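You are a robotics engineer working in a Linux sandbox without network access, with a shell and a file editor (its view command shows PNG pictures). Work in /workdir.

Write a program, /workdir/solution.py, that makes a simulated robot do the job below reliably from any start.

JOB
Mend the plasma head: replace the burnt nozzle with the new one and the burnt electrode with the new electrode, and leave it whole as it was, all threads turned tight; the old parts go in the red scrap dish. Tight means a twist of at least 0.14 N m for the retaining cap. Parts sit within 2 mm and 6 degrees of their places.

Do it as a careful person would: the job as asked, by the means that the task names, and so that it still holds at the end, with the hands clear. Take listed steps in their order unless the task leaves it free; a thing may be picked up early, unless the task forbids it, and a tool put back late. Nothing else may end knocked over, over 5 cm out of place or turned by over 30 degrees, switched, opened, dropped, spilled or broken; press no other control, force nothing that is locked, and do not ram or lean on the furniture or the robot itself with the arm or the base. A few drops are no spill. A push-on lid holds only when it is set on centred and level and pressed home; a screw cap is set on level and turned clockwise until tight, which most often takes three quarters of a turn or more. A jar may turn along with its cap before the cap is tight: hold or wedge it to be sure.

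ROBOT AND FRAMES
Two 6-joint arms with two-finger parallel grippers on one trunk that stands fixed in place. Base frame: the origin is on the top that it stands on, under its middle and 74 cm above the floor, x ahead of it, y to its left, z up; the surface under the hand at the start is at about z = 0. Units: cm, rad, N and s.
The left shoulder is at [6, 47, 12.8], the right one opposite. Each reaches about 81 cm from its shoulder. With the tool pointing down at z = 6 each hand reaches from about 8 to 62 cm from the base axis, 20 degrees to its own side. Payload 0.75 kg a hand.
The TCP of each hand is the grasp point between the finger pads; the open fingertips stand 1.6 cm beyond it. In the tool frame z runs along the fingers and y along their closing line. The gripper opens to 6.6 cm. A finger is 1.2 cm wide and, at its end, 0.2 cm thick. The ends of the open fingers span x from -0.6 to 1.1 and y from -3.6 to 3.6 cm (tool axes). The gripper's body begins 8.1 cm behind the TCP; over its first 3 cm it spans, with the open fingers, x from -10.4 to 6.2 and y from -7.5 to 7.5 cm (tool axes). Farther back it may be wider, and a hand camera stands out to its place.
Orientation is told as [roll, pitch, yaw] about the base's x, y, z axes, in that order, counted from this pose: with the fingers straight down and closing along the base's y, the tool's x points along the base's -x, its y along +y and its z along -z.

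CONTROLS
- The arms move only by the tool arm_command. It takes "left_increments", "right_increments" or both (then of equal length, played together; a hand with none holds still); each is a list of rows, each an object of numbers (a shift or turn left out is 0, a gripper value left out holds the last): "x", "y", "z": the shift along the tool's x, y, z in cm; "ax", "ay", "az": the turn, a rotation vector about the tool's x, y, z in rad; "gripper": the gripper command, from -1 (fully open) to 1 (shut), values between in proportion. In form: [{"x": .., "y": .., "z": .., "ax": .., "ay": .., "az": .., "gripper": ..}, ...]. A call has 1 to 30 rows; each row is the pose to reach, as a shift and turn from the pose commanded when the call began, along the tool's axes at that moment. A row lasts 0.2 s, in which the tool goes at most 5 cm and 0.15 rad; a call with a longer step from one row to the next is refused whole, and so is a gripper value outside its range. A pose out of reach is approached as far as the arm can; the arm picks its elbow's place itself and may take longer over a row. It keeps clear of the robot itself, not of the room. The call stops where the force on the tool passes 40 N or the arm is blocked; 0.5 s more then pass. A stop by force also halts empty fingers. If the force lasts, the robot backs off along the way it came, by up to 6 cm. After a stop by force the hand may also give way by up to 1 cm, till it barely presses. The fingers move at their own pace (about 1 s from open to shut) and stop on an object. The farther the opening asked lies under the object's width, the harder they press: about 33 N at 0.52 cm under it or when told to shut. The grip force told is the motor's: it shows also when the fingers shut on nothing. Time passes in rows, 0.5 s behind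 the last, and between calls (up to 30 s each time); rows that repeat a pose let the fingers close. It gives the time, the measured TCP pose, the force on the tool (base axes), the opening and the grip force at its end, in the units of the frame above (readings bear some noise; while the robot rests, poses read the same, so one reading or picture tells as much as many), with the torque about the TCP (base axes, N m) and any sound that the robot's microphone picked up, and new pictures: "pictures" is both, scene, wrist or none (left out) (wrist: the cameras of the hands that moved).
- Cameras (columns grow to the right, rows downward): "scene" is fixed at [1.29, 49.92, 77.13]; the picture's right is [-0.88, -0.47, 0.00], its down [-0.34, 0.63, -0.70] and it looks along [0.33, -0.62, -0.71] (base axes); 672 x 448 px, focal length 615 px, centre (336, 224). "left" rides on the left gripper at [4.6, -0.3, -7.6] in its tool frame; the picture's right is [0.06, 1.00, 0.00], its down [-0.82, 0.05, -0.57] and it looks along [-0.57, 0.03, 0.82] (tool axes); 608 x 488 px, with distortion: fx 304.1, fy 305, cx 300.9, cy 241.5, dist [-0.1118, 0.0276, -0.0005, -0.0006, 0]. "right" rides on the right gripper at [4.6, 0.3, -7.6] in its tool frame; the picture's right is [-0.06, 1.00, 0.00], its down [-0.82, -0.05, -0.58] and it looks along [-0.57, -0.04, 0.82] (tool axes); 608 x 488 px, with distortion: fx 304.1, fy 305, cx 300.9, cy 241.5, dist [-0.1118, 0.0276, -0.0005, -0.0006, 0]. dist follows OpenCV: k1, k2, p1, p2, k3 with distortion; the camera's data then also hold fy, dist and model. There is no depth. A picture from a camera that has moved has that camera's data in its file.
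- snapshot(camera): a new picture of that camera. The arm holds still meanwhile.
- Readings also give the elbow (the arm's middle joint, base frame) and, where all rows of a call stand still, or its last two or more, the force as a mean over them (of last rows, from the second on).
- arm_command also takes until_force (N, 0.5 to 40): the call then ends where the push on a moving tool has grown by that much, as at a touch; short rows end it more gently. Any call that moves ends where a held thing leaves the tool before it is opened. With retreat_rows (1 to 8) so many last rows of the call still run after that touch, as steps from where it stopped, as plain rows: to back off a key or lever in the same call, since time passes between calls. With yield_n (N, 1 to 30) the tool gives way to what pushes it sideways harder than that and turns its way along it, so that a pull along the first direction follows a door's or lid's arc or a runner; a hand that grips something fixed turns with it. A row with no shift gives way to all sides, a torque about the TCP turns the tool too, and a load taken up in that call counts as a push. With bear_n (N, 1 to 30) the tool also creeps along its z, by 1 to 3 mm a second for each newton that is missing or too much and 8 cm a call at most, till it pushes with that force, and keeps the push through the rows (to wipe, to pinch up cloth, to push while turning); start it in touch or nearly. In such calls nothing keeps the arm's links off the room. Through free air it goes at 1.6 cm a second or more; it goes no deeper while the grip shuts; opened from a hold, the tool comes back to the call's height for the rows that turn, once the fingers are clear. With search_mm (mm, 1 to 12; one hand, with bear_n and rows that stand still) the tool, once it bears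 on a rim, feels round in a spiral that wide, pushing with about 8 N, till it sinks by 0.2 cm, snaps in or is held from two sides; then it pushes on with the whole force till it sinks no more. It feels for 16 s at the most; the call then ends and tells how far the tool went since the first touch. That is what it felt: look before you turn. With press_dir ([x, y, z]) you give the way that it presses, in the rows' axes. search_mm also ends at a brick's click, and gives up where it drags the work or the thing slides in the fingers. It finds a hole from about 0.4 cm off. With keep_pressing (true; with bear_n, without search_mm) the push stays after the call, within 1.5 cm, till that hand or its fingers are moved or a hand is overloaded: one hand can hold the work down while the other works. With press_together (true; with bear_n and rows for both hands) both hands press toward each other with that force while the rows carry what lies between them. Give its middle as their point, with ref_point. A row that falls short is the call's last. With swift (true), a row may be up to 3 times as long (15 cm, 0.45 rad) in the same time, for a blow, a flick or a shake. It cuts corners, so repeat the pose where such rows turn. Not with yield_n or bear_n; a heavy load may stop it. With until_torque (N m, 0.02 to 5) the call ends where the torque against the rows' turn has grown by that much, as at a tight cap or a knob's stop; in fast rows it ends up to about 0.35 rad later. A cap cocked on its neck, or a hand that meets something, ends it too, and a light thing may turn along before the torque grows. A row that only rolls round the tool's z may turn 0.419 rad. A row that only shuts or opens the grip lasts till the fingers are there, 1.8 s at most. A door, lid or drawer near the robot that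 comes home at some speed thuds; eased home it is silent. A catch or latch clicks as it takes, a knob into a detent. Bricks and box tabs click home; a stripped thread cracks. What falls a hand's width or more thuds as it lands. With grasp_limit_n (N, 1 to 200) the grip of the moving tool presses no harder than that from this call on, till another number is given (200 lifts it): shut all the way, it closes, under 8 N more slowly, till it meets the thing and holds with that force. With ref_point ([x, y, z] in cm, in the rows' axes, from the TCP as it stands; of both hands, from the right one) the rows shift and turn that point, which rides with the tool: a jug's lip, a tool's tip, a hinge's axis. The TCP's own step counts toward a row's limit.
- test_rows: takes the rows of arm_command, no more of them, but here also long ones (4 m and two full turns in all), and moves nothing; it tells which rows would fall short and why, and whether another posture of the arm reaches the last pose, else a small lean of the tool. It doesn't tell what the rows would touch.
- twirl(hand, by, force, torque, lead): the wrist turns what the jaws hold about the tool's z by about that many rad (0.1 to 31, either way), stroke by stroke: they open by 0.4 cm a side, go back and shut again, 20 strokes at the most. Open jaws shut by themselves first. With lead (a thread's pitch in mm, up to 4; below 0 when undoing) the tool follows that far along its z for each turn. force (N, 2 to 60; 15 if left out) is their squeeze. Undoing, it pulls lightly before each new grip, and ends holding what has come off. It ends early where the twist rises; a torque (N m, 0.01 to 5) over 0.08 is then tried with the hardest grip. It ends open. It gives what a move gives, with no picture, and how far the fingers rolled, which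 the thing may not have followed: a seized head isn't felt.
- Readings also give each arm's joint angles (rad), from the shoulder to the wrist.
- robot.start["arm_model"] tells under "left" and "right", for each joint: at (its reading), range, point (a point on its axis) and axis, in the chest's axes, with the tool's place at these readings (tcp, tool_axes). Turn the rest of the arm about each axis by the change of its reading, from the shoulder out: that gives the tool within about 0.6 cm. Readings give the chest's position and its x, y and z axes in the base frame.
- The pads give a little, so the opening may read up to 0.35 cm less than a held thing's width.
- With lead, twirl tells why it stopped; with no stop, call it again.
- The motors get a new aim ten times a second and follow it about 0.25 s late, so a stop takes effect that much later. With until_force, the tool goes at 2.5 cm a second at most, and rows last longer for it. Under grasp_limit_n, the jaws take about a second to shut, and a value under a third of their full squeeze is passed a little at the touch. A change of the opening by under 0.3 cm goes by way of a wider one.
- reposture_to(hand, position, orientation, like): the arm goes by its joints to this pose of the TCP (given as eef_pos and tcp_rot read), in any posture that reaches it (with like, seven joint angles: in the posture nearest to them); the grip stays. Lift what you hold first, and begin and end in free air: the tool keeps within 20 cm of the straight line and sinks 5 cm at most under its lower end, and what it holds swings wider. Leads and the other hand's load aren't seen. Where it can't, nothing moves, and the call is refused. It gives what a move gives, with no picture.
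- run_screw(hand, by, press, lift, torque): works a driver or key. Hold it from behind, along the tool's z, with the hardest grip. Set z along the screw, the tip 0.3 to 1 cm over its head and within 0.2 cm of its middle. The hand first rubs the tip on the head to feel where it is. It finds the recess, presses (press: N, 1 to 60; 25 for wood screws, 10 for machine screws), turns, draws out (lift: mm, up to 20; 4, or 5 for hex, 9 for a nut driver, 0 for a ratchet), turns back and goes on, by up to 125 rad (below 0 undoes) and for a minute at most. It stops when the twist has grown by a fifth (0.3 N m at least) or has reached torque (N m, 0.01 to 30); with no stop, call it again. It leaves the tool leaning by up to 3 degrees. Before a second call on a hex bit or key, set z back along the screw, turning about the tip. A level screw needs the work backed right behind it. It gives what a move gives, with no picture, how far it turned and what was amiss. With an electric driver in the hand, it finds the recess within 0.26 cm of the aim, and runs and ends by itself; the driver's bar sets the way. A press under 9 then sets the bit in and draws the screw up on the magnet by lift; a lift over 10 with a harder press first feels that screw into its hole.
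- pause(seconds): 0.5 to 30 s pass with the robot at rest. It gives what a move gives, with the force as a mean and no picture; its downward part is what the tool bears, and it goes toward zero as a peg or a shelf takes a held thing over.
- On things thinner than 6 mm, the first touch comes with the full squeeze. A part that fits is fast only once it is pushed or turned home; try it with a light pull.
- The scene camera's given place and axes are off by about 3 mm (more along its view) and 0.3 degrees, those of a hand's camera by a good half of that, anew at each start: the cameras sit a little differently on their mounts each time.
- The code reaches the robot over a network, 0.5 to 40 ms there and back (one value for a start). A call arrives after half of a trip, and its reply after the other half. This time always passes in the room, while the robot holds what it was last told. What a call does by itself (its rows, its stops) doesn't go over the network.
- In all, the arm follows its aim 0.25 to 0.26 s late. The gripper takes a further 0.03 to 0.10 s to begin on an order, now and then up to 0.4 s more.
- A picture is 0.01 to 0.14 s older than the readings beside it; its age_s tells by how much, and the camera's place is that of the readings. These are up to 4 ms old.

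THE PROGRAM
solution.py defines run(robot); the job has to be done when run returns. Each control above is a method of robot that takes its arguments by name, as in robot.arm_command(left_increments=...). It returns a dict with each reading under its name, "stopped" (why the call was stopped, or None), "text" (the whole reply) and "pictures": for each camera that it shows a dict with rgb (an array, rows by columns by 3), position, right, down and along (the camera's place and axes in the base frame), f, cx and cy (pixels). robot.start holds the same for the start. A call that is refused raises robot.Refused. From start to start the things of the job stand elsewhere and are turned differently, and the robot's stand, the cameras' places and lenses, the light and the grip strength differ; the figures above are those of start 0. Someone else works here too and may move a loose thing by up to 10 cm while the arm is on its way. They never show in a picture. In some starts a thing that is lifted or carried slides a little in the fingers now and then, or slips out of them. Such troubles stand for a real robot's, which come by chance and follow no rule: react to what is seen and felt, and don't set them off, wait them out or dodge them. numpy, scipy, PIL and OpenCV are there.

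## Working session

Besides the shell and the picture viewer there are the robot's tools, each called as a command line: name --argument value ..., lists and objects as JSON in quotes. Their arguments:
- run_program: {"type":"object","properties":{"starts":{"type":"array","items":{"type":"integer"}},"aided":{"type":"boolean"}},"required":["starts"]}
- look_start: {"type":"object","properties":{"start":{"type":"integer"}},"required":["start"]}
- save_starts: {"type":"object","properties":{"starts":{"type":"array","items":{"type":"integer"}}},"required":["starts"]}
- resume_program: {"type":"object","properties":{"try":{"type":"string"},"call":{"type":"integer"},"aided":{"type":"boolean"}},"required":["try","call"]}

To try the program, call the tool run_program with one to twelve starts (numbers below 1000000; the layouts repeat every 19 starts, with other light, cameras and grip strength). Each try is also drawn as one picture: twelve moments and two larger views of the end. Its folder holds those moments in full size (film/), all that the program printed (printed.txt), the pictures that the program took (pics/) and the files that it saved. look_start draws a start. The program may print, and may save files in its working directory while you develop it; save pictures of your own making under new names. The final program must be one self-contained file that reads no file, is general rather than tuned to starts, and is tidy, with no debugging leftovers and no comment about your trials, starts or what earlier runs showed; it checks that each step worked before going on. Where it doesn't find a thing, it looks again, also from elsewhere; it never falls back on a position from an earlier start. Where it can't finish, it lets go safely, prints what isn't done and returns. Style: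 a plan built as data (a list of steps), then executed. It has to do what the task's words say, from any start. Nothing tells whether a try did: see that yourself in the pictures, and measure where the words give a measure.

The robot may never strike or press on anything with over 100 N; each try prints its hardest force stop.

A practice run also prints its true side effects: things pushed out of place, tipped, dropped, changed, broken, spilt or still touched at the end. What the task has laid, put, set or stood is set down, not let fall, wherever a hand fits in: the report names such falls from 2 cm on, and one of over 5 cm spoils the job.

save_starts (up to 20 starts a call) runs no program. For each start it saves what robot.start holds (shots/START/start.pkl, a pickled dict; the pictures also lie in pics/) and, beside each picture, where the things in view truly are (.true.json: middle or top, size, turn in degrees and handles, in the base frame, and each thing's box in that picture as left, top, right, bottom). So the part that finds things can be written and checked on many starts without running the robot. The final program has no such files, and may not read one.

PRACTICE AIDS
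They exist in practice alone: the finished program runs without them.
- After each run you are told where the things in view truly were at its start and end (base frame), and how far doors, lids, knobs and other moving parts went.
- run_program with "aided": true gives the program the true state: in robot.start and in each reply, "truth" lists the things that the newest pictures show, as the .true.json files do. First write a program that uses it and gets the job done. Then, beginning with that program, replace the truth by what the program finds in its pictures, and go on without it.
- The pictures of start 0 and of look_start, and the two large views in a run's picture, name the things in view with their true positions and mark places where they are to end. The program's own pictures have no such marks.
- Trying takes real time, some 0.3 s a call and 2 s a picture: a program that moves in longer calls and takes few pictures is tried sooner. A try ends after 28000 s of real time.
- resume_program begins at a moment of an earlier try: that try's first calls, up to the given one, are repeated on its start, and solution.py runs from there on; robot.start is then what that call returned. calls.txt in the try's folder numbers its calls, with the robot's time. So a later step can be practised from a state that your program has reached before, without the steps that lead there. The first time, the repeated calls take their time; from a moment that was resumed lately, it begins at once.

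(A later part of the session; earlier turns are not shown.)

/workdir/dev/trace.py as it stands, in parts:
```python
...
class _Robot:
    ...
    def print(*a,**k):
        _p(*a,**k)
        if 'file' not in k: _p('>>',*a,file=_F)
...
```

```bash
cd /workdir; for k in 4 10 15 13; do echo "--- $k"; cut -c1-150 runs/013_start$k/trace.txt | grep -v 'move<settle' | tail -8 | head -7; done; python3 - <<'EOF'
import pickle,glob
# width anomalies and slides while holding
for d in sorted(glob.glob('/workdir/runs/01[1-3]_*')):
    out=[]; w0=None
    for l in open(d+'/trace.txt'):
        t=l.split()
        if 'shut<grasp' in l: w0=float(t[t.index('w')+1])
        elif 'release<' in l: w0=None
        elif w0 and ' w ' in l and abs(float(t[t.index('w')+1])-w0)>0.06: out.append((t[0],t[4].split('<')[1],w0,t[t.index('w')+1]))
    if out: print(d[-11:],out[:5])
EOF
grep -h ' held ' runs/013_start*/trace.txt | python3 -c "
import sys,re,numpy as np
np.set_printoptions(suppress=True,precision=2)
R=[]
for l in sys.stdin:
    v=re.findall(r'\[([^\]]*)\]',l)
    if len(v)==3:
        foot,sl,err=[np.array(x.split(),float) for x in v]; t=l.split(); n=int(t[2].split('/')[1])
        if np.hypot(*foot[:2])<1: R.append((n,float(t[2].split('/')[0]),*err,float(t[t.index('tilt')+1]),float(t[-2]),sl[2]))
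R=np.array(R)
for name,m in (('electrode',R[:,7]>2.4),('other',R[:,7]<=2.4)):
    r=R[m]; print(name,len(r),'share pct',np.percentile(r[:,1],[1,10,50]),'err rms',np.sqrt((r[:,2:5]**2).mean(0)),'max',abs(r[:,2:5]).max(0),'tilt fit/true',r[:,5].mean().round(1),r[:,6].mean().round(1),r[:,6].max())
"
```

```text
--- 4
      fit see_head<sight 0.89/203 at [33.8  10.42 -0.02] tilt 0.1 moved [-0.02 -0.03 -0.03]
      fit see_mounted<sight 0.79/208 at [33.79 10.4  10.49] tilt 0.2 moved [-0.    0.    0.02]
 73 t102 l n5 shut<grasp<take<set_cap_aside [34.04 10.1  13.17] F [4.3, -5.2, 2.2] Tz 0.03 w 4.75
 74 t104 l n4 move<lift<set_cap_aside<<module> [34.02 10.14 14.04] F [0.3, 1.2, -8.5] Tz -0.01 w 4.75
 75 t108 l n12 move<lift<set_cap_aside<<module> [34.06 10.11 19.64] F [3.0, -3.7, 2.4] Tz 0.0 w 0.11 stopped in row 12 (left hand): the held thing lef
>> Trouble in 'set the cap aside': the retaining cap has left the fingers
 76 snapshot scene 
--- 10
184 snapshot right 
      fit see_loose<sight 0.68/196 at [ 19.97 -10.04   0.07] tilt 0.2 moved [0.03 0.02 0.03]
187 t240 r n5 shut<grasp<take<fit_part [20.09 -9.63  2.47] F [-0.6, -1.0, -0.1] Tz -0.04 w 4.78
188 t241 r n4 move<lift<fit_part<<module> [20.04 -9.66  3.3 ] F [-0.7, -1.7, -7.8] Tz -0.04 w 4.78
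189 t244 r n5 move<lift<fit_part<<module> [20.15 -9.51  5.93] F [0.8, -1.1, 0.1] Tz -0.05 w 1.26 stopped in row 5 (right hand): the held thing left th
>> Trouble in 'put the cap on': the retaining cap has left the fingers
190 snapshot scene rc[19.8,-9.2,2.2]/0
--- 15
      fit see_head<sight 0.85/298 at [21.38  1.94  0.12] tilt 0.1 moved [0.01 0.01 0.12]
      fit see_mounted<sight 0.72/108 at [21.31  1.99 11.91] tilt 0.3 moved [0.01 0.01 0.04]
 89 t125 l n5 shut<grasp<take<scrap [21.47  1.61 14.9 ] F [0.4, 0.9, -0.8] Tz -0.03 w 2.41
 90 t126 l n4 move<lift<scrap<<module> [21.46  1.68 15.55] F [-0.1, 0.8, -7.5] Tz 0.01 w 2.41
 91 t129 l n7 move<lift<scrap<<module> [21.46  1.66 18.63] F [-0.1, -1.4, -0.1] Tz -0.01 w 0.0 stopped in row 7 (left hand): the held thing left the t
>> Trouble in 'put the burnt nozzle in the dish': the burnt nozzle has left the fingers
 92 snapshot scene sr[20.8,1.7,11.4]/0
--- 13
212 t274 l n5 move<lift<fit_part<<module> [25.28 12.45  5.52] F [-0.2, 1.6, -8.8] Tz -0.03 w 4.83
213 t278 l n15 move<travel<bring<fit_part [39.69  7.44 20.34] F [-14.2, 16.4, -10.2] Tz 0.01 w 4.83
214 snapshot left rc[39.2,7.6,19.9]/1
      fit see_head<insert 0.38/115 at [39.16  8.01 -0.15] tilt 2.0 moved [-0.01 -0.36 -0.17]
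      fit see_head<insert 0.39/116 at [39.15  8.03 -0.16] tilt 2.2 moved [ 0.01 -0.03 -0.01]
>> Trouble in 'put the cap on': the plasma head is not where it was
215 snapshot scene rc[39.3,7.5,19.9]/1
012_start10 [('141', 'lift', 1.19, '1.3')]
/012_start5 [('100', 'set_down', 2.45, '2.38'), ('101', 'set_down', 2.45, '2.37')]
/013_start1 [('197', 'settle', 2.47, '2.4'), ('198', 'settle', 2.47, '2.4'), ('199', 'settle', 2.47, '2.4'), ('200', 'settle', 2.47, '2.4'), ('202', 'settle', 2.47, '2.4')]
013_start10 [('66', 'travel', 4.86, '4.77'), ('68', 'settle', 4.86, '4.77'), ('69', 'set_down', 4.86, '4.77'), ('70', 'set_down', 4.86, '4.77'), ('71', 'set_down', 4.86, '4.77')]
013_start14 [('123', 'set_down', 1.15, '1.22')]
013_start15 [('91', 'lift', 2.41, '0.0')]
013_start16 [('81', 'lift', 2.48, '2.4'), ('82', 'lift', 2.48, '2.4'), ('83', 'travel', 2.48, '2.4'), ('85', 'travel', 2.48, '2.4'), ('87', 'settle', 2.48, '2.4')]
013_start17 [('190', 'settle', 2.46, '2.39'), ('191', 'settle', 2.46, '2.39'), ('193', 'settle', 2.46, '2.39'), ('195', 'settle', 2.46, '2.39'), ('197', 'settle', 2.46, '2.39')]
/013_start4 [('75', 'lift', 4.75, '0.11')]
electrode 80 share pct [0.52 0.61 0.69] err rms [0.11 0.17 0.26] max [0.21 0.34 0.52] tilt fit/true 0.6 2.0 4.0
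other 148 share pct [0.51 0.6  0.67] err rms [0.06 0.06 0.09] max [0.15 0.18 0.27] tilt fit/true 0.4 0.5 9.0
```

```bash
cd /workdir && ls && wc -l src/*.py dev/*.py && cat src/a_geometry.py src/b_shapes.py src/c_parts.py
```

```text
dev
pics
runs
shots
solution.py
src
start0
view
   101 src/a_geometry.py
   159 src/b_shapes.py
   108 src/c_parts.py
   188 src/d_vision.py
    56 src/e_finding.py
   247 src/f_arm.py
   213 src/g_bench.py
   195 src/h_handling.py
    74 src/i_turning.py
   109 src/j_plan.py
    16 dev/L.py
     2 dev/S.py
    14 dev/band.py
    37 dev/bundle.py
    42 dev/cal.py
     9 dev/crop.py
    17 dev/data.py
    23 dev/dims.py
    26 dev/e1.py
    34 dev/e2.py
    34 dev/e3.py
    25 dev/efit.py
    19 dev/fits.py
    11 dev/headmoves.py
    28 dev/joints.py
    22 dev/kin.py
    19 dev/lag2.py
    19 dev/lag3.py
    26 dev/lagfit.py
    15 dev/mont.py
    14 dev/ov.py
    16 dev/plot.py
    18 dev/t.py
    14 dev/t2.py
     7 dev/t3.py
    67 dev/trace.py
    25 dev/vis.py
    24 dev/x_lag.py
    42 dev/xlib.py
  2115 total
"""Mend the plasma head: new electrode and nozzle in, burnt ones in the scrap dish, cap tight.

Units are cm, rad and N.  Poses are 4 x 4 matrices in the base frame.  The arms' readings are only
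roughly true, so every fine move is worked out from a model of the part fitted to a fresh picture.
"""
from collections import namedtuple

import cv2
import numpy as np
from scipy.spatial.transform import Rotation

UP = np.array([0.0, 0.0, 1.0])
TOOL_DOWN = np.diag([-1.0, 1.0, -1.0])


# ------------------------------------------------------------------------------------------ geometry

def pose(position=(0, 0, 0), rotation=None):
    matrix = np.eye(4)
    matrix[:3, 3] = position
    if rotation is not None:
        matrix[:3, :3] = rotation
    return matrix


def turn(vector):
    return cv2.Rodrigues(np.array(vector, float))[0]


def turn_of(rotation):
    return Rotation.from_matrix(rotation).as_rotvec()


def squared(axes):
    """The nearest true rotation to axes that were given in rounded numbers."""
    return Rotation.from_matrix(axes).as_matrix()


def inverse(matrix):
    return pose(-matrix[:3, :3].T @ matrix[:3, 3], matrix[:3, :3].T)


def carry(matrix, points):
    return np.asarray(points, float) @ matrix[:3, :3].T + matrix[:3, 3]


def unit(vectors):
    vectors = np.asarray(vectors, float)
    return vectors / np.maximum(np.linalg.norm(vectors, axis=-1, keepdims=True), 1e-12)


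def shifted(matrix, shift):
    return pose(shift) @ matrix


def turned_about(matrix, vector, pivot):
    rotation = turn(vector)
    return pose(pivot - rotation @ pivot, rotation) @ matrix


def between(start, end, share):
    """The pose that share of the way along the straight move from start to end."""
    rotation = turn(share * turn_of(end[:3, :3] @ start[:3, :3].T)) @ start[:3, :3]
    return pose(start[:3, 3] + share * (end[:3, 3] - start[:3, 3]), rotation)


def stepped(start, end, longest, widest):
    """The straight move from start to end in equal steps of no more than that length and angle."""
    length = np.linalg.norm(end[:3, 3] - start[:3, 3])
    angle = np.linalg.norm(turn_of(end[:3, :3] @ start[:3, :3].T))
    count = int(np.ceil(max(length / longest, angle / widest, 1e-3)))
    return [between(start, end, (index + 1) / count) for index in range(count)]


def turn_onto(source, target):
    """The smallest rotation vector that takes one direction to another."""
    axis = np.cross(source, target)
    return unit(axis) * np.arctan2(np.linalg.norm(axis), np.dot(source, target))


def heading(yaw):
    return np.array([np.cos(yaw), np.sin(yaw), 0.0])


def bearing(start, end):
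    return float(np.arctan2(end[1] - start[1], end[0] - start[0]))


def tool_rotation(yaw, lean):
    """Fingers down, then leaning so that their tips point towards the heading yaw."""
    return turn(yaw * UP) @ turn([0, -lean, 0]) @ TOOL_DOWN


def tilt_of(matrix):
    return float(np.arccos(np.clip(matrix[2, 2], -1, 1)))


def apart(a, b):
    return float(np.hypot(a[0] - b[0], a[1] - b[1]))


# -------------------------------------------------------------------------------------------- shapes

# Each finish is the mix of red, green and blue in which it stands out from what lies around it.
PLAIN = np.zeros(3)
DARK = -np.ones(3) / 3
WHITE = np.ones(3) / 3
BRASS = np.array([0.0, 1.0, -1.0])
COPPER = np.array([1.2, -0.9, -0.3])
RED = np.array([1.0, -1.0, 0.0])
SLATE = np.array([-1.3, -0.9, 1.7])

Edges = namedtuple("Edges", "points along inward finish")


def joined(parts):
    return Edges(*(np.concatenate(field) for field in zip(*parts)))


class Lathe:
    """A turned part. The profile lists (radius, height, finish of the face that follows), going up
    the outside and down the bore."""

    def __init__(self, *profile, spacing=0.14):
        self.corners = np.array([corner[:2] for corner in profile], float)
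        self.finishes = [corner[2] for corner in profile]
        self.spacing = spacing
        self.height = self.corners[:, 1].max()
        self.radius = self.corners[:, 0].max()
        self.section = np.zeros((int(self.height * 50) + 3, int(self.radius * 50) + 3), np.uint8)
        mirrored = np.round(self.corners * 50).astype(np.int32)
        cv2.fillPoly(self.section, [mirrored], 1)
        self.section = cv2.erode(self.section, np.ones((5, 5), np.uint8))

    def holds(self, points):
        rows = np.clip(np.round(points[..., 2] * 50), -1, len(self.section) - 1).astype(int)
        columns = np.minimum(np.hypot(points[..., 0], points[..., 1]) * 50 + 0.5, self.section.shape[1] - 1)
        return self.section[rows, columns.astype(int)] > 0

    def edges(self, eye):
        faces = unit(np.roll(self.corners, -1, axis=0) - self.corners)
        found = []
        for index in range(len(self.corners)):
            found += [self._rim(index, faces, eye), self._flanks(index, faces, eye)]
        return joined(part for part in found if part)

    def _rim(self, index, faces, eye):
        radius, height = self.corners[index]
        before, after = self.finishes[index - 1], self.finishes[index]
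        if radius < 0.05 or not (before.any() or after.any()):
            return None
        angles = np.linspace(0, 2 * np.pi, max(12, int(2 * np.pi * radius / self.spacing)), endpoint=False)
        outward = np.stack([np.cos(angles), np.sin(angles), 0 * angles], axis=1)
        points = radius * outward + height * UP
        sight = unit(eye - points)
        (ar, az), (br, bz) = faces[index - 1], faces[index]
        sees_before = np.sum((az * outward - ar * UP) * sight, axis=1) > 0
        sees_after = np.sum((bz * outward - br * UP) * sight, axis=1) > 0
        both = sees_before & sees_after
        finish = np.where(both[:, None], after - before, np.where(sees_after[:, None], after, before))
        inward = np.where(sees_after[:, None], br * outward + bz * UP, -ar * outward - az * UP)
        convex = ar * bz - az * br > 0
        keep = (both | (convex & (sees_before | sees_after))) & finish.any(axis=1)
        return Edges(points[keep], np.cross(UP, outward)[keep], inward[keep], finish[keep])

    def _flanks(self, index, faces, eye):
        (radius, height), (dr, dz) = self.corners[index], faces[index]
        length = np.linalg.norm(self.corners[(index + 1) % len(self.corners)] - self.corners[index])
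        if dz < 0.2 or length < 0.3 or not self.finishes[index].any():
            return None
        cosine = (radius + dr / dz * (eye[2] - height)) / max(np.hypot(eye[0], eye[1]), 1e-6)
        if abs(cosine) > 0.97:
            return None
        steps = np.arange(0.1, length - 0.05, self.spacing)[:, None]
        ones = np.ones_like(steps)
        sides = []
        for sign in (-1, 1):
            outward = heading(np.arctan2(eye[1], eye[0]) + sign * np.arccos(cosine))
            along = dr * outward + dz * UP
            sides.append(Edges(radius * outward + height * UP + steps * along, ones * along,
                               ones * (dr * UP - dz * outward), ones * self.finishes[index]))
        return joined(sides)


class Prism:
    """A convex solid between two polygons, of which only the outline is looked for."""

    def __init__(self, bottom, top, finish=PLAIN, spacing=0.35):
        bottom, top = np.array(bottom, float), np.array(top, float)
        count = len(bottom)
        self.middle = (bottom.mean(axis=0) + top.mean(axis=0)) / 2
        following = np.roll(np.arange(count), -1)
        normals = np.vstack([np.cross(bottom[following] - bottom, top - bottom),
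                             np.cross(bottom[1] - bottom[0], bottom[2] - bottom[0]),
                             np.cross(top[1] - top[0], top[2] - top[0])])
        anchors = np.vstack([bottom, bottom[:1], top[:1]])
        self.normals = unit(normals) * np.sign(np.sum(normals * (anchors - self.middle), axis=1))[:, None]
        self.offsets = np.sum(self.normals * anchors, axis=1)
        self.seams = []
        for i, j in enumerate(following):
            self.seams += [(bottom[i], bottom[j], i, count), (top[i], top[j], i, count + 1),
                           (bottom[j], top[j], i, j)]
        self.finish, self.spacing = finish, spacing

    def holds(self, points):
        return (points @ self.normals.T < self.offsets - 0.04).all(axis=-1)

    def edges(self, eye):
        facing = self.normals @ eye > self.offsets
        return joined(segment(a, b, self.middle, self.finish, self.spacing)
                      for a, b, one, other in self.seams if facing[one] != facing[other])


class Decal:
    """A flat patch of another finish."""

    def __init__(self, corners, finish, spacing=0.25):
        corners = np.array(corners, float)
        self.outline = joined(segment(a, b, corners.mean(axis=0), finish, spacing)
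                              for a, b in zip(corners, np.roll(corners, -1, axis=0)))

    def holds(self, points):
        return np.zeros(points.shape[:-1], bool)

    def edges(self, eye):
        return self.outline


class Group:
    def __init__(self, *members):
        self.members = [member if isinstance(member, tuple) else (member, np.eye(4)) for member in members]

    def holds(self, points):
        return np.any([shape.holds(carry(inverse(place), points)) for shape, place in self.members], axis=0)

    def edges(self, eye):
        return joined(placed(shape.edges(carry(inverse(place), eye)), place) for shape, place in self.members)


def placed(edges, place):
    rotation = place[:3, :3].T
    return Edges(carry(place, edges.points), edges.along @ rotation, edges.inward @ rotation, edges.finish)


def segment(start, end, inside, finish, spacing):
    count = max(1, int(np.linalg.norm(end - start) / spacing)) if finish.any() else 0
    points = start + (end - start) * ((np.arange(count) + 1) / (count + 1))[:, None]
    ones = np.ones((count, 1))
    return Edges(points, ones * unit(end - start), unit(inside - points), ones * finish)


def rectangle(x0, x1, y0, y1, z):
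    return [(x0, y0, z), (x1, y0, z), (x1, y1, z), (x0, y1, z)]


def box(half_x, half_y, z0, z1, finish=PLAIN):
    return Prism(rectangle(-half_x, half_x, -half_y, half_y, z0),
                 rectangle(-half_x, half_x, -half_y, half_y, z1), finish)


# --------------------------------------------------------------------------------------------- parts

Tint = namedtuple("Tint", "hues saturation values")
COPPER_TINT = Tint((12, 33), 0.36, (0.17, 2))
BRASS_TINT = Tint((34, 54), 0.36, (0.17, 2))
RED_TINT = Tint((-14, 10), 0.33, (0.17, 2))
BURNT_TINT = Tint((-30, 45), 0.08, (0.04, 0.3))

HEAD = Group(
    box(7.02, 6.02, 0, 1.38, SLATE),
    Decal(rectangle(-4.56, 4.56, -5.88, -3.96, 1.39), WHITE),
    box(3.5, 3.5, 1, 5),
    Lathe((0, 5, PLAIN), (2.5, 5, PLAIN), (2.52, 8.01, DARK), (2.52, 8.81, PLAIN), (2.5, 10, PLAIN),
          (1.87, 10.13, BRASS), (1.87, 11.12, BRASS), (1.79, 11.2, BRASS), (1.385, 11.2, PLAIN),
          (1.385, 10, PLAIN), (0, 10, PLAIN)))
SWIRL_RING = Lathe((0.73, 10, PLAIN), (1.25, 10, PLAIN), (1.28, 11.51, RED), (1.28, 11.75, PLAIN),
                   (1.25, 11.9, PLAIN), (1.05, 11.9, PLAIN), (1.05, 12.8, PLAIN), (0.8, 12.8, DARK / 2),
                   (0.73, 12.68, DARK / 2))
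CAP = Lathe((1.85, 0, PLAIN), (2.45, 0, DARK), (2.45, 2.89, DARK), (2.41, 2.91, BRASS), (1.73, 4.4, BRASS),
            (1.3, 4.4, BRASS), (1.3, 3.42, PLAIN), (1.85, 2.9, PLAIN))
DISH = Prism(rectangle(-6.1, 6.1, -6.1, 6.1, 0.1), rectangle(-6.5, 6.5, -6.5, 6.5, 2.8), RED)
DISH_FLOOR = 0.4


def nozzle_shape(finish):
    return Lathe((0, 0, PLAIN), (1.39, 0, finish), (1.475, 0.08, finish), (1.475, 0.96, finish),
                 (1.235, 1.04, finish), (1.235, 2.82, finish), (0.39, 4.035, finish), (0.075, 4.035, DARK),
                 (0, 4.035, DARK), spacing=0.1)


def electrode_shape(finish, tip):
    return Lathe((0, 0, finish), (0.555, 0, finish), (0.65, 0.1, finish), (0.65, 0.525, DARK), (0.65, 0.76, finish),
                 (0.65, 4.03, finish), (0.42, 4.6, finish), (0.1, 4.6, tip), (0, 4.6, tip), spacing=0.08)


def fingers_shape(opening):
    """Both fingers in the tool frame, each with the knuckle that hides its root."""
    members = []
    for side in (-1, 1):
        def section(x0, x1, y0, y1, z):
            return rectangle(x0, x1, side * (opening / 2 + y0), side * (opening / 2 + y1), z)
        members += [Prism(section(-0.11, 0.87, -0.01, 0.2, 1.6), section(-2.33, 2.04, 0.6, 3.03, -4.5), DARK, 0.15),
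                    Prism(section(-2.33, 3.2, 0.6, 4.5, -5.2), section(-2.33, 3.2, 0.6, 4.5, -6.2))]
    return Group(*members)


def rings(corners):
    return np.array([radius * heading(angle) + height * UP
                     for radius, height in corners for angle in np.arange(16) * np.pi / 8])


THREAD_PATCH = rings([(1.87, 10.1), (1.87, 11.2)])


def upright(yaws=(0,)):
    return [pose(rotation=turn(yaw * UP)) for yaw in yaws]


class Thing:
    """Something on the bench.  The patch outlines its tinted region; the rests are the ways it can stand."""

    def __init__(self, name, shape, tint, patch, rests, slack, least_fill):
        self.name, self.shape, self.tint, self.patch, self.rests = name, shape, tint, np.array(patch), rests
        self.slack, self.least_fill = slack, least_fill
        self.place = None

    @property
    def position(self):
        return self.place[:3, 3]


class Part(Thing):
    """A piece of the head.  Its foot goes in by way of the stops, which are heights in free air, and the pushes,
    where the head guides it, and ends at the seat.  The pinch is the height on the part at which it is held."""

    def __init__(self, name, shape, tint, patch, stops, pushes, seat, pinch, width, squeeze):
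        super().__init__(name, shape, tint, rings(patch), upright(), slack=1.0, least_fill=0.4)
        self.stops, self.pushes, self.seat = stops, pushes, seat
        self.pinch, self.width, self.squeeze = pinch, width, squeeze


def nozzle(name, finish, tint):
    shape = nozzle_shape(finish)
    return Part(name, shape, tint, shape.corners, stops=(15.6, 13.9, 13.2), pushes=(12.45, 11.85), seat=11.9,
                pinch=1.8, width=2.5, squeeze=15)


def electrode(name, finish, tint, pinch):
    shape = electrode_shape(finish, PLAIN if finish is COPPER else finish)
    return Part(name, shape, tint, shape.corners, stops=(14.0, 13.2), pushes=(12.3, 11.3, 10.5), seat=10.0,
                pinch=pinch, width=1.3, squeeze=15)


def retaining_cap():
    return Part("retaining cap", CAP, BRASS_TINT, CAP.corners[3:5], stops=(16.9, 14.6, 13.3),
                pushes=(12.0, 11.1, 10.5), seat=10.1, pinch=1.4, width=4.9, squeeze=20)


def plasma_head():
    return Thing("plasma head", HEAD, BRASS_TINT, THREAD_PATCH, upright(np.arange(24) * np.pi / 12), slack=2.0,
                 least_fill=0.15)


def scrap_dish():
    return Thing("scrap dish", DISH, RED_TINT, rectangle(-6.5, 6.5, -6.5, 6.5, 2.8) + rectangle(-6, 6, -6, 6, 0),
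                 upright(np.arange(8) * np.pi / 16), slack=4.5, least_fill=0.25)
```

```bash
cd /workdir && cat src/d_vision.py src/e_finding.py
```

```text
# -------------------------------------------------------------------------------------------- vision

class View:
    """One picture with its camera."""

    def __init__(self, picture):
        rgb = np.asarray(picture["rgb"])[..., :3].astype(np.float32)
        axes = np.array([picture["right"], picture["down"], picture["along"]], float).T
        self.camera = pose(picture["position"], squared(axes))
        self.focal = np.array([picture["f"], picture.get("fy", picture["f"])], float)
        self.centre = np.array([picture["cx"], picture["cy"]], float)
        self.lens = np.array(picture.get("dist", np.zeros(5)), float)
        self.size = np.array(rgb.shape[1::-1])
        self.rgb = cv2.GaussianBlur(rgb * (170 / self._grey(rgb)), (0, 0), 0.7)
        self.smooth = cv2.GaussianBlur(self.rgb, (0, 0), 1.5)
        self.hsv = cv2.cvtColor(self.rgb / 255, cv2.COLOR_RGB2HSV)

    @staticmethod
    def _grey(rgb):
        pixels = rgb[::4, ::4].reshape(-1, 3) + 1
        top, low = pixels.max(axis=1), pixels.min(axis=1)
        pale = (low > 0.72 * top) & (top < 250) & (top > 0.6 * np.percentile(top, 90))
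        return np.median(pixels[pale] if pale.sum() > 50 else pixels, axis=0)

    def project(self, points):
        local = carry(inverse(self.camera), points)
        depth = np.maximum(local[..., 2], 0.5)
        x, y = np.clip(local[..., 0] / depth, -2, 2), np.clip(local[..., 1] / depth, -2, 2)
        k1, k2, p1, p2, k3 = self.lens
        r2 = x * x + y * y
        radial = 1 + r2 * (k1 + r2 * (k2 + r2 * k3))
        return np.stack([x * radial + 2 * p1 * x * y + p2 * (r2 + 2 * x * x),
                         y * radial + 2 * p2 * x * y + p1 * (r2 + 2 * y * y)], axis=-1) * self.focal + self.centre

    def rays(self, pixels):
        flat = (np.asarray(pixels, float).reshape(-1, 1, 2) - self.centre) / self.focal
        flat = cv2.undistortPoints(flat, np.eye(3), self.lens).reshape(-1, 2)
        return unit(np.c_[flat, np.ones(len(flat))] @ self.camera[:3, :3].T)

    def on_level(self, pixels, height):
        rays, eye = self.rays(pixels), self.camera[:3, 3]
        return eye + rays * ((height - eye[2]) / np.minimum(rays[:, 2], -1e-3))[:, None]

    def scale_at(self, point):
        """Pixels to the cm."""
        return self.focal[0] / max(carry(inverse(self.camera), point)[2], 1.0)

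    def shows(self, pixels, margin=3):
        return ((pixels > margin) & (pixels < self.size - 1 - margin)).all(axis=-1)

    def sample(self, pixels, image=None):
        return cv2.remap(self.rgb if image is None else image, pixels.astype(np.float32), None,
                         cv2.INTER_LINEAR, borderMode=cv2.BORDER_REPLICATE)


RAY_STEPS = np.r_[0.12, 0.25, 0.4, 0.6, np.arange(0.85, 14, 0.4)]
Marks = namedtuple("Marks", "pixels normals finish slopes")


class Fit(namedtuple("Fit", "place count total")):
    """A fitted pose, with how many of the marks that should show lie on edges."""

    @property
    def share(self):
        return self.count / max(self.total, 1)

    @property
    def merit(self):
        return self.count - 0.7 * (self.total - self.count)


def hidden(points, eye, obstacles):
    reach = np.linalg.norm(eye - points, axis=1)[:, None]
    steps = np.minimum(RAY_STEPS, reach - 1.0)
    path = points[:, None] + unit(eye - points)[:, None] * steps[..., None]
    blocked = np.zeros(len(points), bool)
    for shape, place in obstacles:
        blocked |= shape.holds(carry(inverse(place), path)).any(axis=1)
    return blocked


def marks_of(view, shape, place, pivot, obstacles):
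    """Where the shape's edges should show, and how they move with a shift and a turn about the pivot."""
    eye = view.camera[:3, 3]
    edges = placed(shape.edges(carry(inverse(place), eye)), place)
    pixels = view.project(edges.points)
    keep = view.shows(pixels)
    keep[keep] = ~hidden(edges.points[keep], eye, [(shape, place), *obstacles])
    edges, pixels = Edges(*(field[keep] for field in edges)), pixels[keep]
    moves = np.stack([(view.project(edges.points + 1e-3 * axis) - pixels) / 1e-3 for axis in np.eye(3)], axis=2)
    along = unit(np.einsum("nij,nj->ni", moves, edges.along))
    normals = along[:, ::-1] * [-1, 1]
    normals *= np.sign(np.einsum("ni,nij,nj->n", normals, moves, edges.inward))[:, None]
    slopes = np.einsum("ni,nij->nj", normals, moves)
    return Marks(pixels, normals, edges.finish, np.c_[slopes, np.cross(edges.points - pivot, slopes)])


def edge_offsets(view, marks, width):
    """For each mark, the offset along its normal to the likeliest edge, and that edge's weight."""
    steps = np.arange(-np.ceil(2.5 * width) - 2, np.ceil(2.5 * width) + 2.1, 0.5)
    along = marks.normals[:, ::-1] * [-1, 1]
    line = marks.pixels[:, None] + marks.normals[:, None] * steps[:, None]
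    colours = sum(view.sample(line + side * along[:, None]) for side in (-1, 0, 1)) / 3
    profile = np.einsum("nsc,nc->ns", colours, marks.finish)
    rise = (profile[:, 3:] - profile[:, :-3]) / 1.5
    left, middle, right = rise[:, :-2], rise[:, 1:-1], rise[:, 2:]
    where = steps[2:-3] + 0.25 + 0.25 * (left - right) / np.minimum(left - 2 * middle + right, -1e-6)
    strength = np.where((middle >= left) & (middle > right), np.clip((middle - 2) / 10, 0, None), 0)
    score = np.sqrt(strength) * np.exp(-0.5 * np.minimum((where / width) ** 2, 60))
    rows, best = np.arange(len(score)), score.argmax(axis=1)
    weight = np.minimum(strength[rows, best], 1)
    return np.where(weight > 0, where[rows, best], 0), weight


def best_shifts(view, marks, span, count):
    """The shifts in the picture, within the span, that lay most marks on edges, each with its score."""
    smooth = view.smooth
    pick = slice(None, None, max(1, len(marks.pixels) // 150))
    pixels, normals, finish = marks.pixels[pick], marks.normals[pick], marks.finish[pick]
    steps = np.arange(-span, span + 1, 2.0)
    grid = np.stack(np.meshgrid(steps, steps), axis=-1).reshape(-1, 2)
    spots = pixels[:, None] + grid
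    rise = view.sample(spots + 1.5 * normals[:, None], smooth) - view.sample(spots - 1.5 * normals[:, None], smooth)
    score = np.tanh(np.einsum("nsc,nc->ns", rise, finish) / 20).clip(-0.2, 1).mean(axis=0)
    score *= 1 - 0.15 * np.sum(grid ** 2, axis=1) / span ** 2
    table = score.reshape(len(steps), -1).astype(np.float32)
    peaks = np.flatnonzero(table >= cv2.dilate(table, np.ones((5, 5), np.uint8)))
    return [(score[peak], grid[peak]) for peak in peaks[np.argsort(-score[peaks])[:count]]]


def shortlist(view, shape, guesses, obstacles, slack, count):
    """The guesses whose outlines best meet edges once shifted by up to the slack, each with that span in pixels."""
    trials = []
    for guess in guesses:
        marks = marks_of(view, shape, guess, guess[:3, 3], obstacles)
        if len(marks.pixels) > 20:
            span = min(4 + slack * view.scale_at(guess[:3, 3]), 50)
            trials.append((best_shifts(view, marks, span, 1)[0][0], guess, span))
    return [trial[1:] for trial in sorted(trials, key=lambda trial: -trial[0])[:count]]


def refine(shape, start, guess, sights, pivot, information, widths):
    """Pull a shape onto the edges in the pictures, held back towards the guess by the information."""
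    place = start
    for width in widths:
        centre = carry(place @ inverse(guess), pivot)
        rows = []
        for view, obstacles in sights:
            marks = marks_of(view, shape, place, centre, obstacles)
            if len(marks.pixels):
                rows.append((marks.slopes, *edge_offsets(view, marks, width)))
        if not rows:
            return Fit(guess, 0, 0)
        slopes, offsets, weights = (np.concatenate(column) for column in zip(*rows))
        so_far = np.r_[centre - pivot, turn_of(place[:3, :3] @ guess[:3, :3].T)]
        step = np.zeros(6)
        for scale in (1.2 * width, 0.7 * width, 0.5 * width):
            trust = weights / (1 + ((offsets - slopes @ step) / scale) ** 2) ** 2 / (1.5 * width) ** 2
            normal = slopes.T @ (slopes * trust[:, None]) + information
            step = np.linalg.solve(normal, slopes.T @ (trust * offsets) - information @ so_far)
        place = shifted(turned_about(place, step[3:], centre), step[:3])
    agreeing = (np.abs(offsets - slopes @ step) < 1.0) & (weights > 0.15)
    return Fit(place, int(agreeing.sum()), len(agreeing))


def fit(shape, guess, sights, pivot, spread, span=0, frame=np.eye(3)):
    """Fit a shape to pictures, each given with the obstacles that may hide it.  The spread tells how far
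    the guess may be off, as three shifts and three turns about the pivot, along the axes of the frame."""
    axes = np.kron(np.eye(2), frame)
    information = axes @ np.diag(1 / np.square(spread)) @ axes.T
    starts = [guess]
    view, obstacles = sights[0]
    marks = marks_of(view, shape, guess, pivot, obstacles)
    if span and len(marks.pixels) > 10:
        normal = marks.slopes.T @ marks.slopes + 10 * information
        steps = [np.linalg.solve(normal, marks.slopes.T @ (marks.normals @ shift))
                 for _, shift in best_shifts(view, marks, span, 3)]
        starts = [shifted(turned_about(guess, step[3:], pivot), step[:3]) for step in steps]
    best = None
    for start in starts:
        result = refine(shape, start, guess, sights, pivot, information, (5, 4, 3, 2, 1.4, 1, 1))
        if best is None or result.merit > best.merit:
            best = result
        if best.share > 0.7:
            break
    return best


# ------------------------------------------------------------------------------------------- finding

BENCH_X, BENCH_Y = (0.0, 50.0), (-48.0, 48.0)
LEAST_SHARE = 0.45


def on_bench(point):
    return BENCH_X[0] < point[0] < BENCH_X[1] and BENCH_Y[0] < point[1] < BENCH_Y[1]


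def convincing(found, least_count=40):
    return found.share > LEAST_SHARE and found.count > least_count


def blobs(view, tint):
    """The middle and the area, in pixels, of each region of that tint."""
    hue, saturation, value = np.moveaxis(view.hsv, 2, 0)
    mask = (((hue - tint.hues[0]) % 360 < tint.hues[1] - tint.hues[0]) & (saturation > tint.saturation)
            & (value > tint.values[0]) & (value < tint.values[1]))
    mask = cv2.morphologyEx(mask.astype(np.uint8), cv2.MORPH_CLOSE, np.ones((3, 3), np.uint8))
    _, _, stats, middles = cv2.connectedComponentsWithStats(mask)
    return [(middle, area) for middle, area in zip(middles[1:], stats[1:, cv2.CC_STAT_AREA]) if area >= 10]


def guesses(view, thing):
    """The poses in which the thing would make one of the blobs."""
    for pixel, area in blobs(view, thing.tint):
        for rest in thing.rests:
            middle = carry(rest, thing.patch.mean(axis=0))
            spot = view.on_level(pixel, middle[2])[0]
            if on_bench(spot):
                guess = shifted(rest, spot - middle)
                outline = cv2.convexHull(view.project(carry(guess, thing.patch)).astype(np.float32))
                fill = area / max(cv2.contourArea(outline), 1.0)
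                if thing.least_fill < fill < 1.6:
                    yield guess


def search(view, thing, obstacles=()):
    """The fits of a thing anywhere in a picture, the best first."""
    spread = [thing.slack, thing.slack, 0.4, 0.02, 0.02, 0.2]
    fits = [fit(thing.shape, guess, [(view, obstacles)], guess[:3, 3], spread, span)
            for guess, span in shortlist(view, thing.shape, guesses(view, thing), (), thing.slack, 6)]
    return sorted(filter(convincing, fits), key=lambda found: -found.merit)


def room_map(view, points):
    """For a grid of points on the bench, 1 cm apart, how far the nearest thing or hidden place is."""
    pixels = view.project(points)
    _, saturation, value = np.moveaxis(view.sample(pixels, view.hsv), 2, 0)
    plain = view.shows(pixels) & (saturation < 0.14)
    level = np.median(value[plain]) if plain.any() else 1.0
    plain &= (value > 0.62 * level) & (value < 1.25 * level)
    return cv2.distanceTransform(np.pad(plain, 1).astype(np.uint8), cv2.DIST_L2, 5)[1:-1, 1:-1]
```

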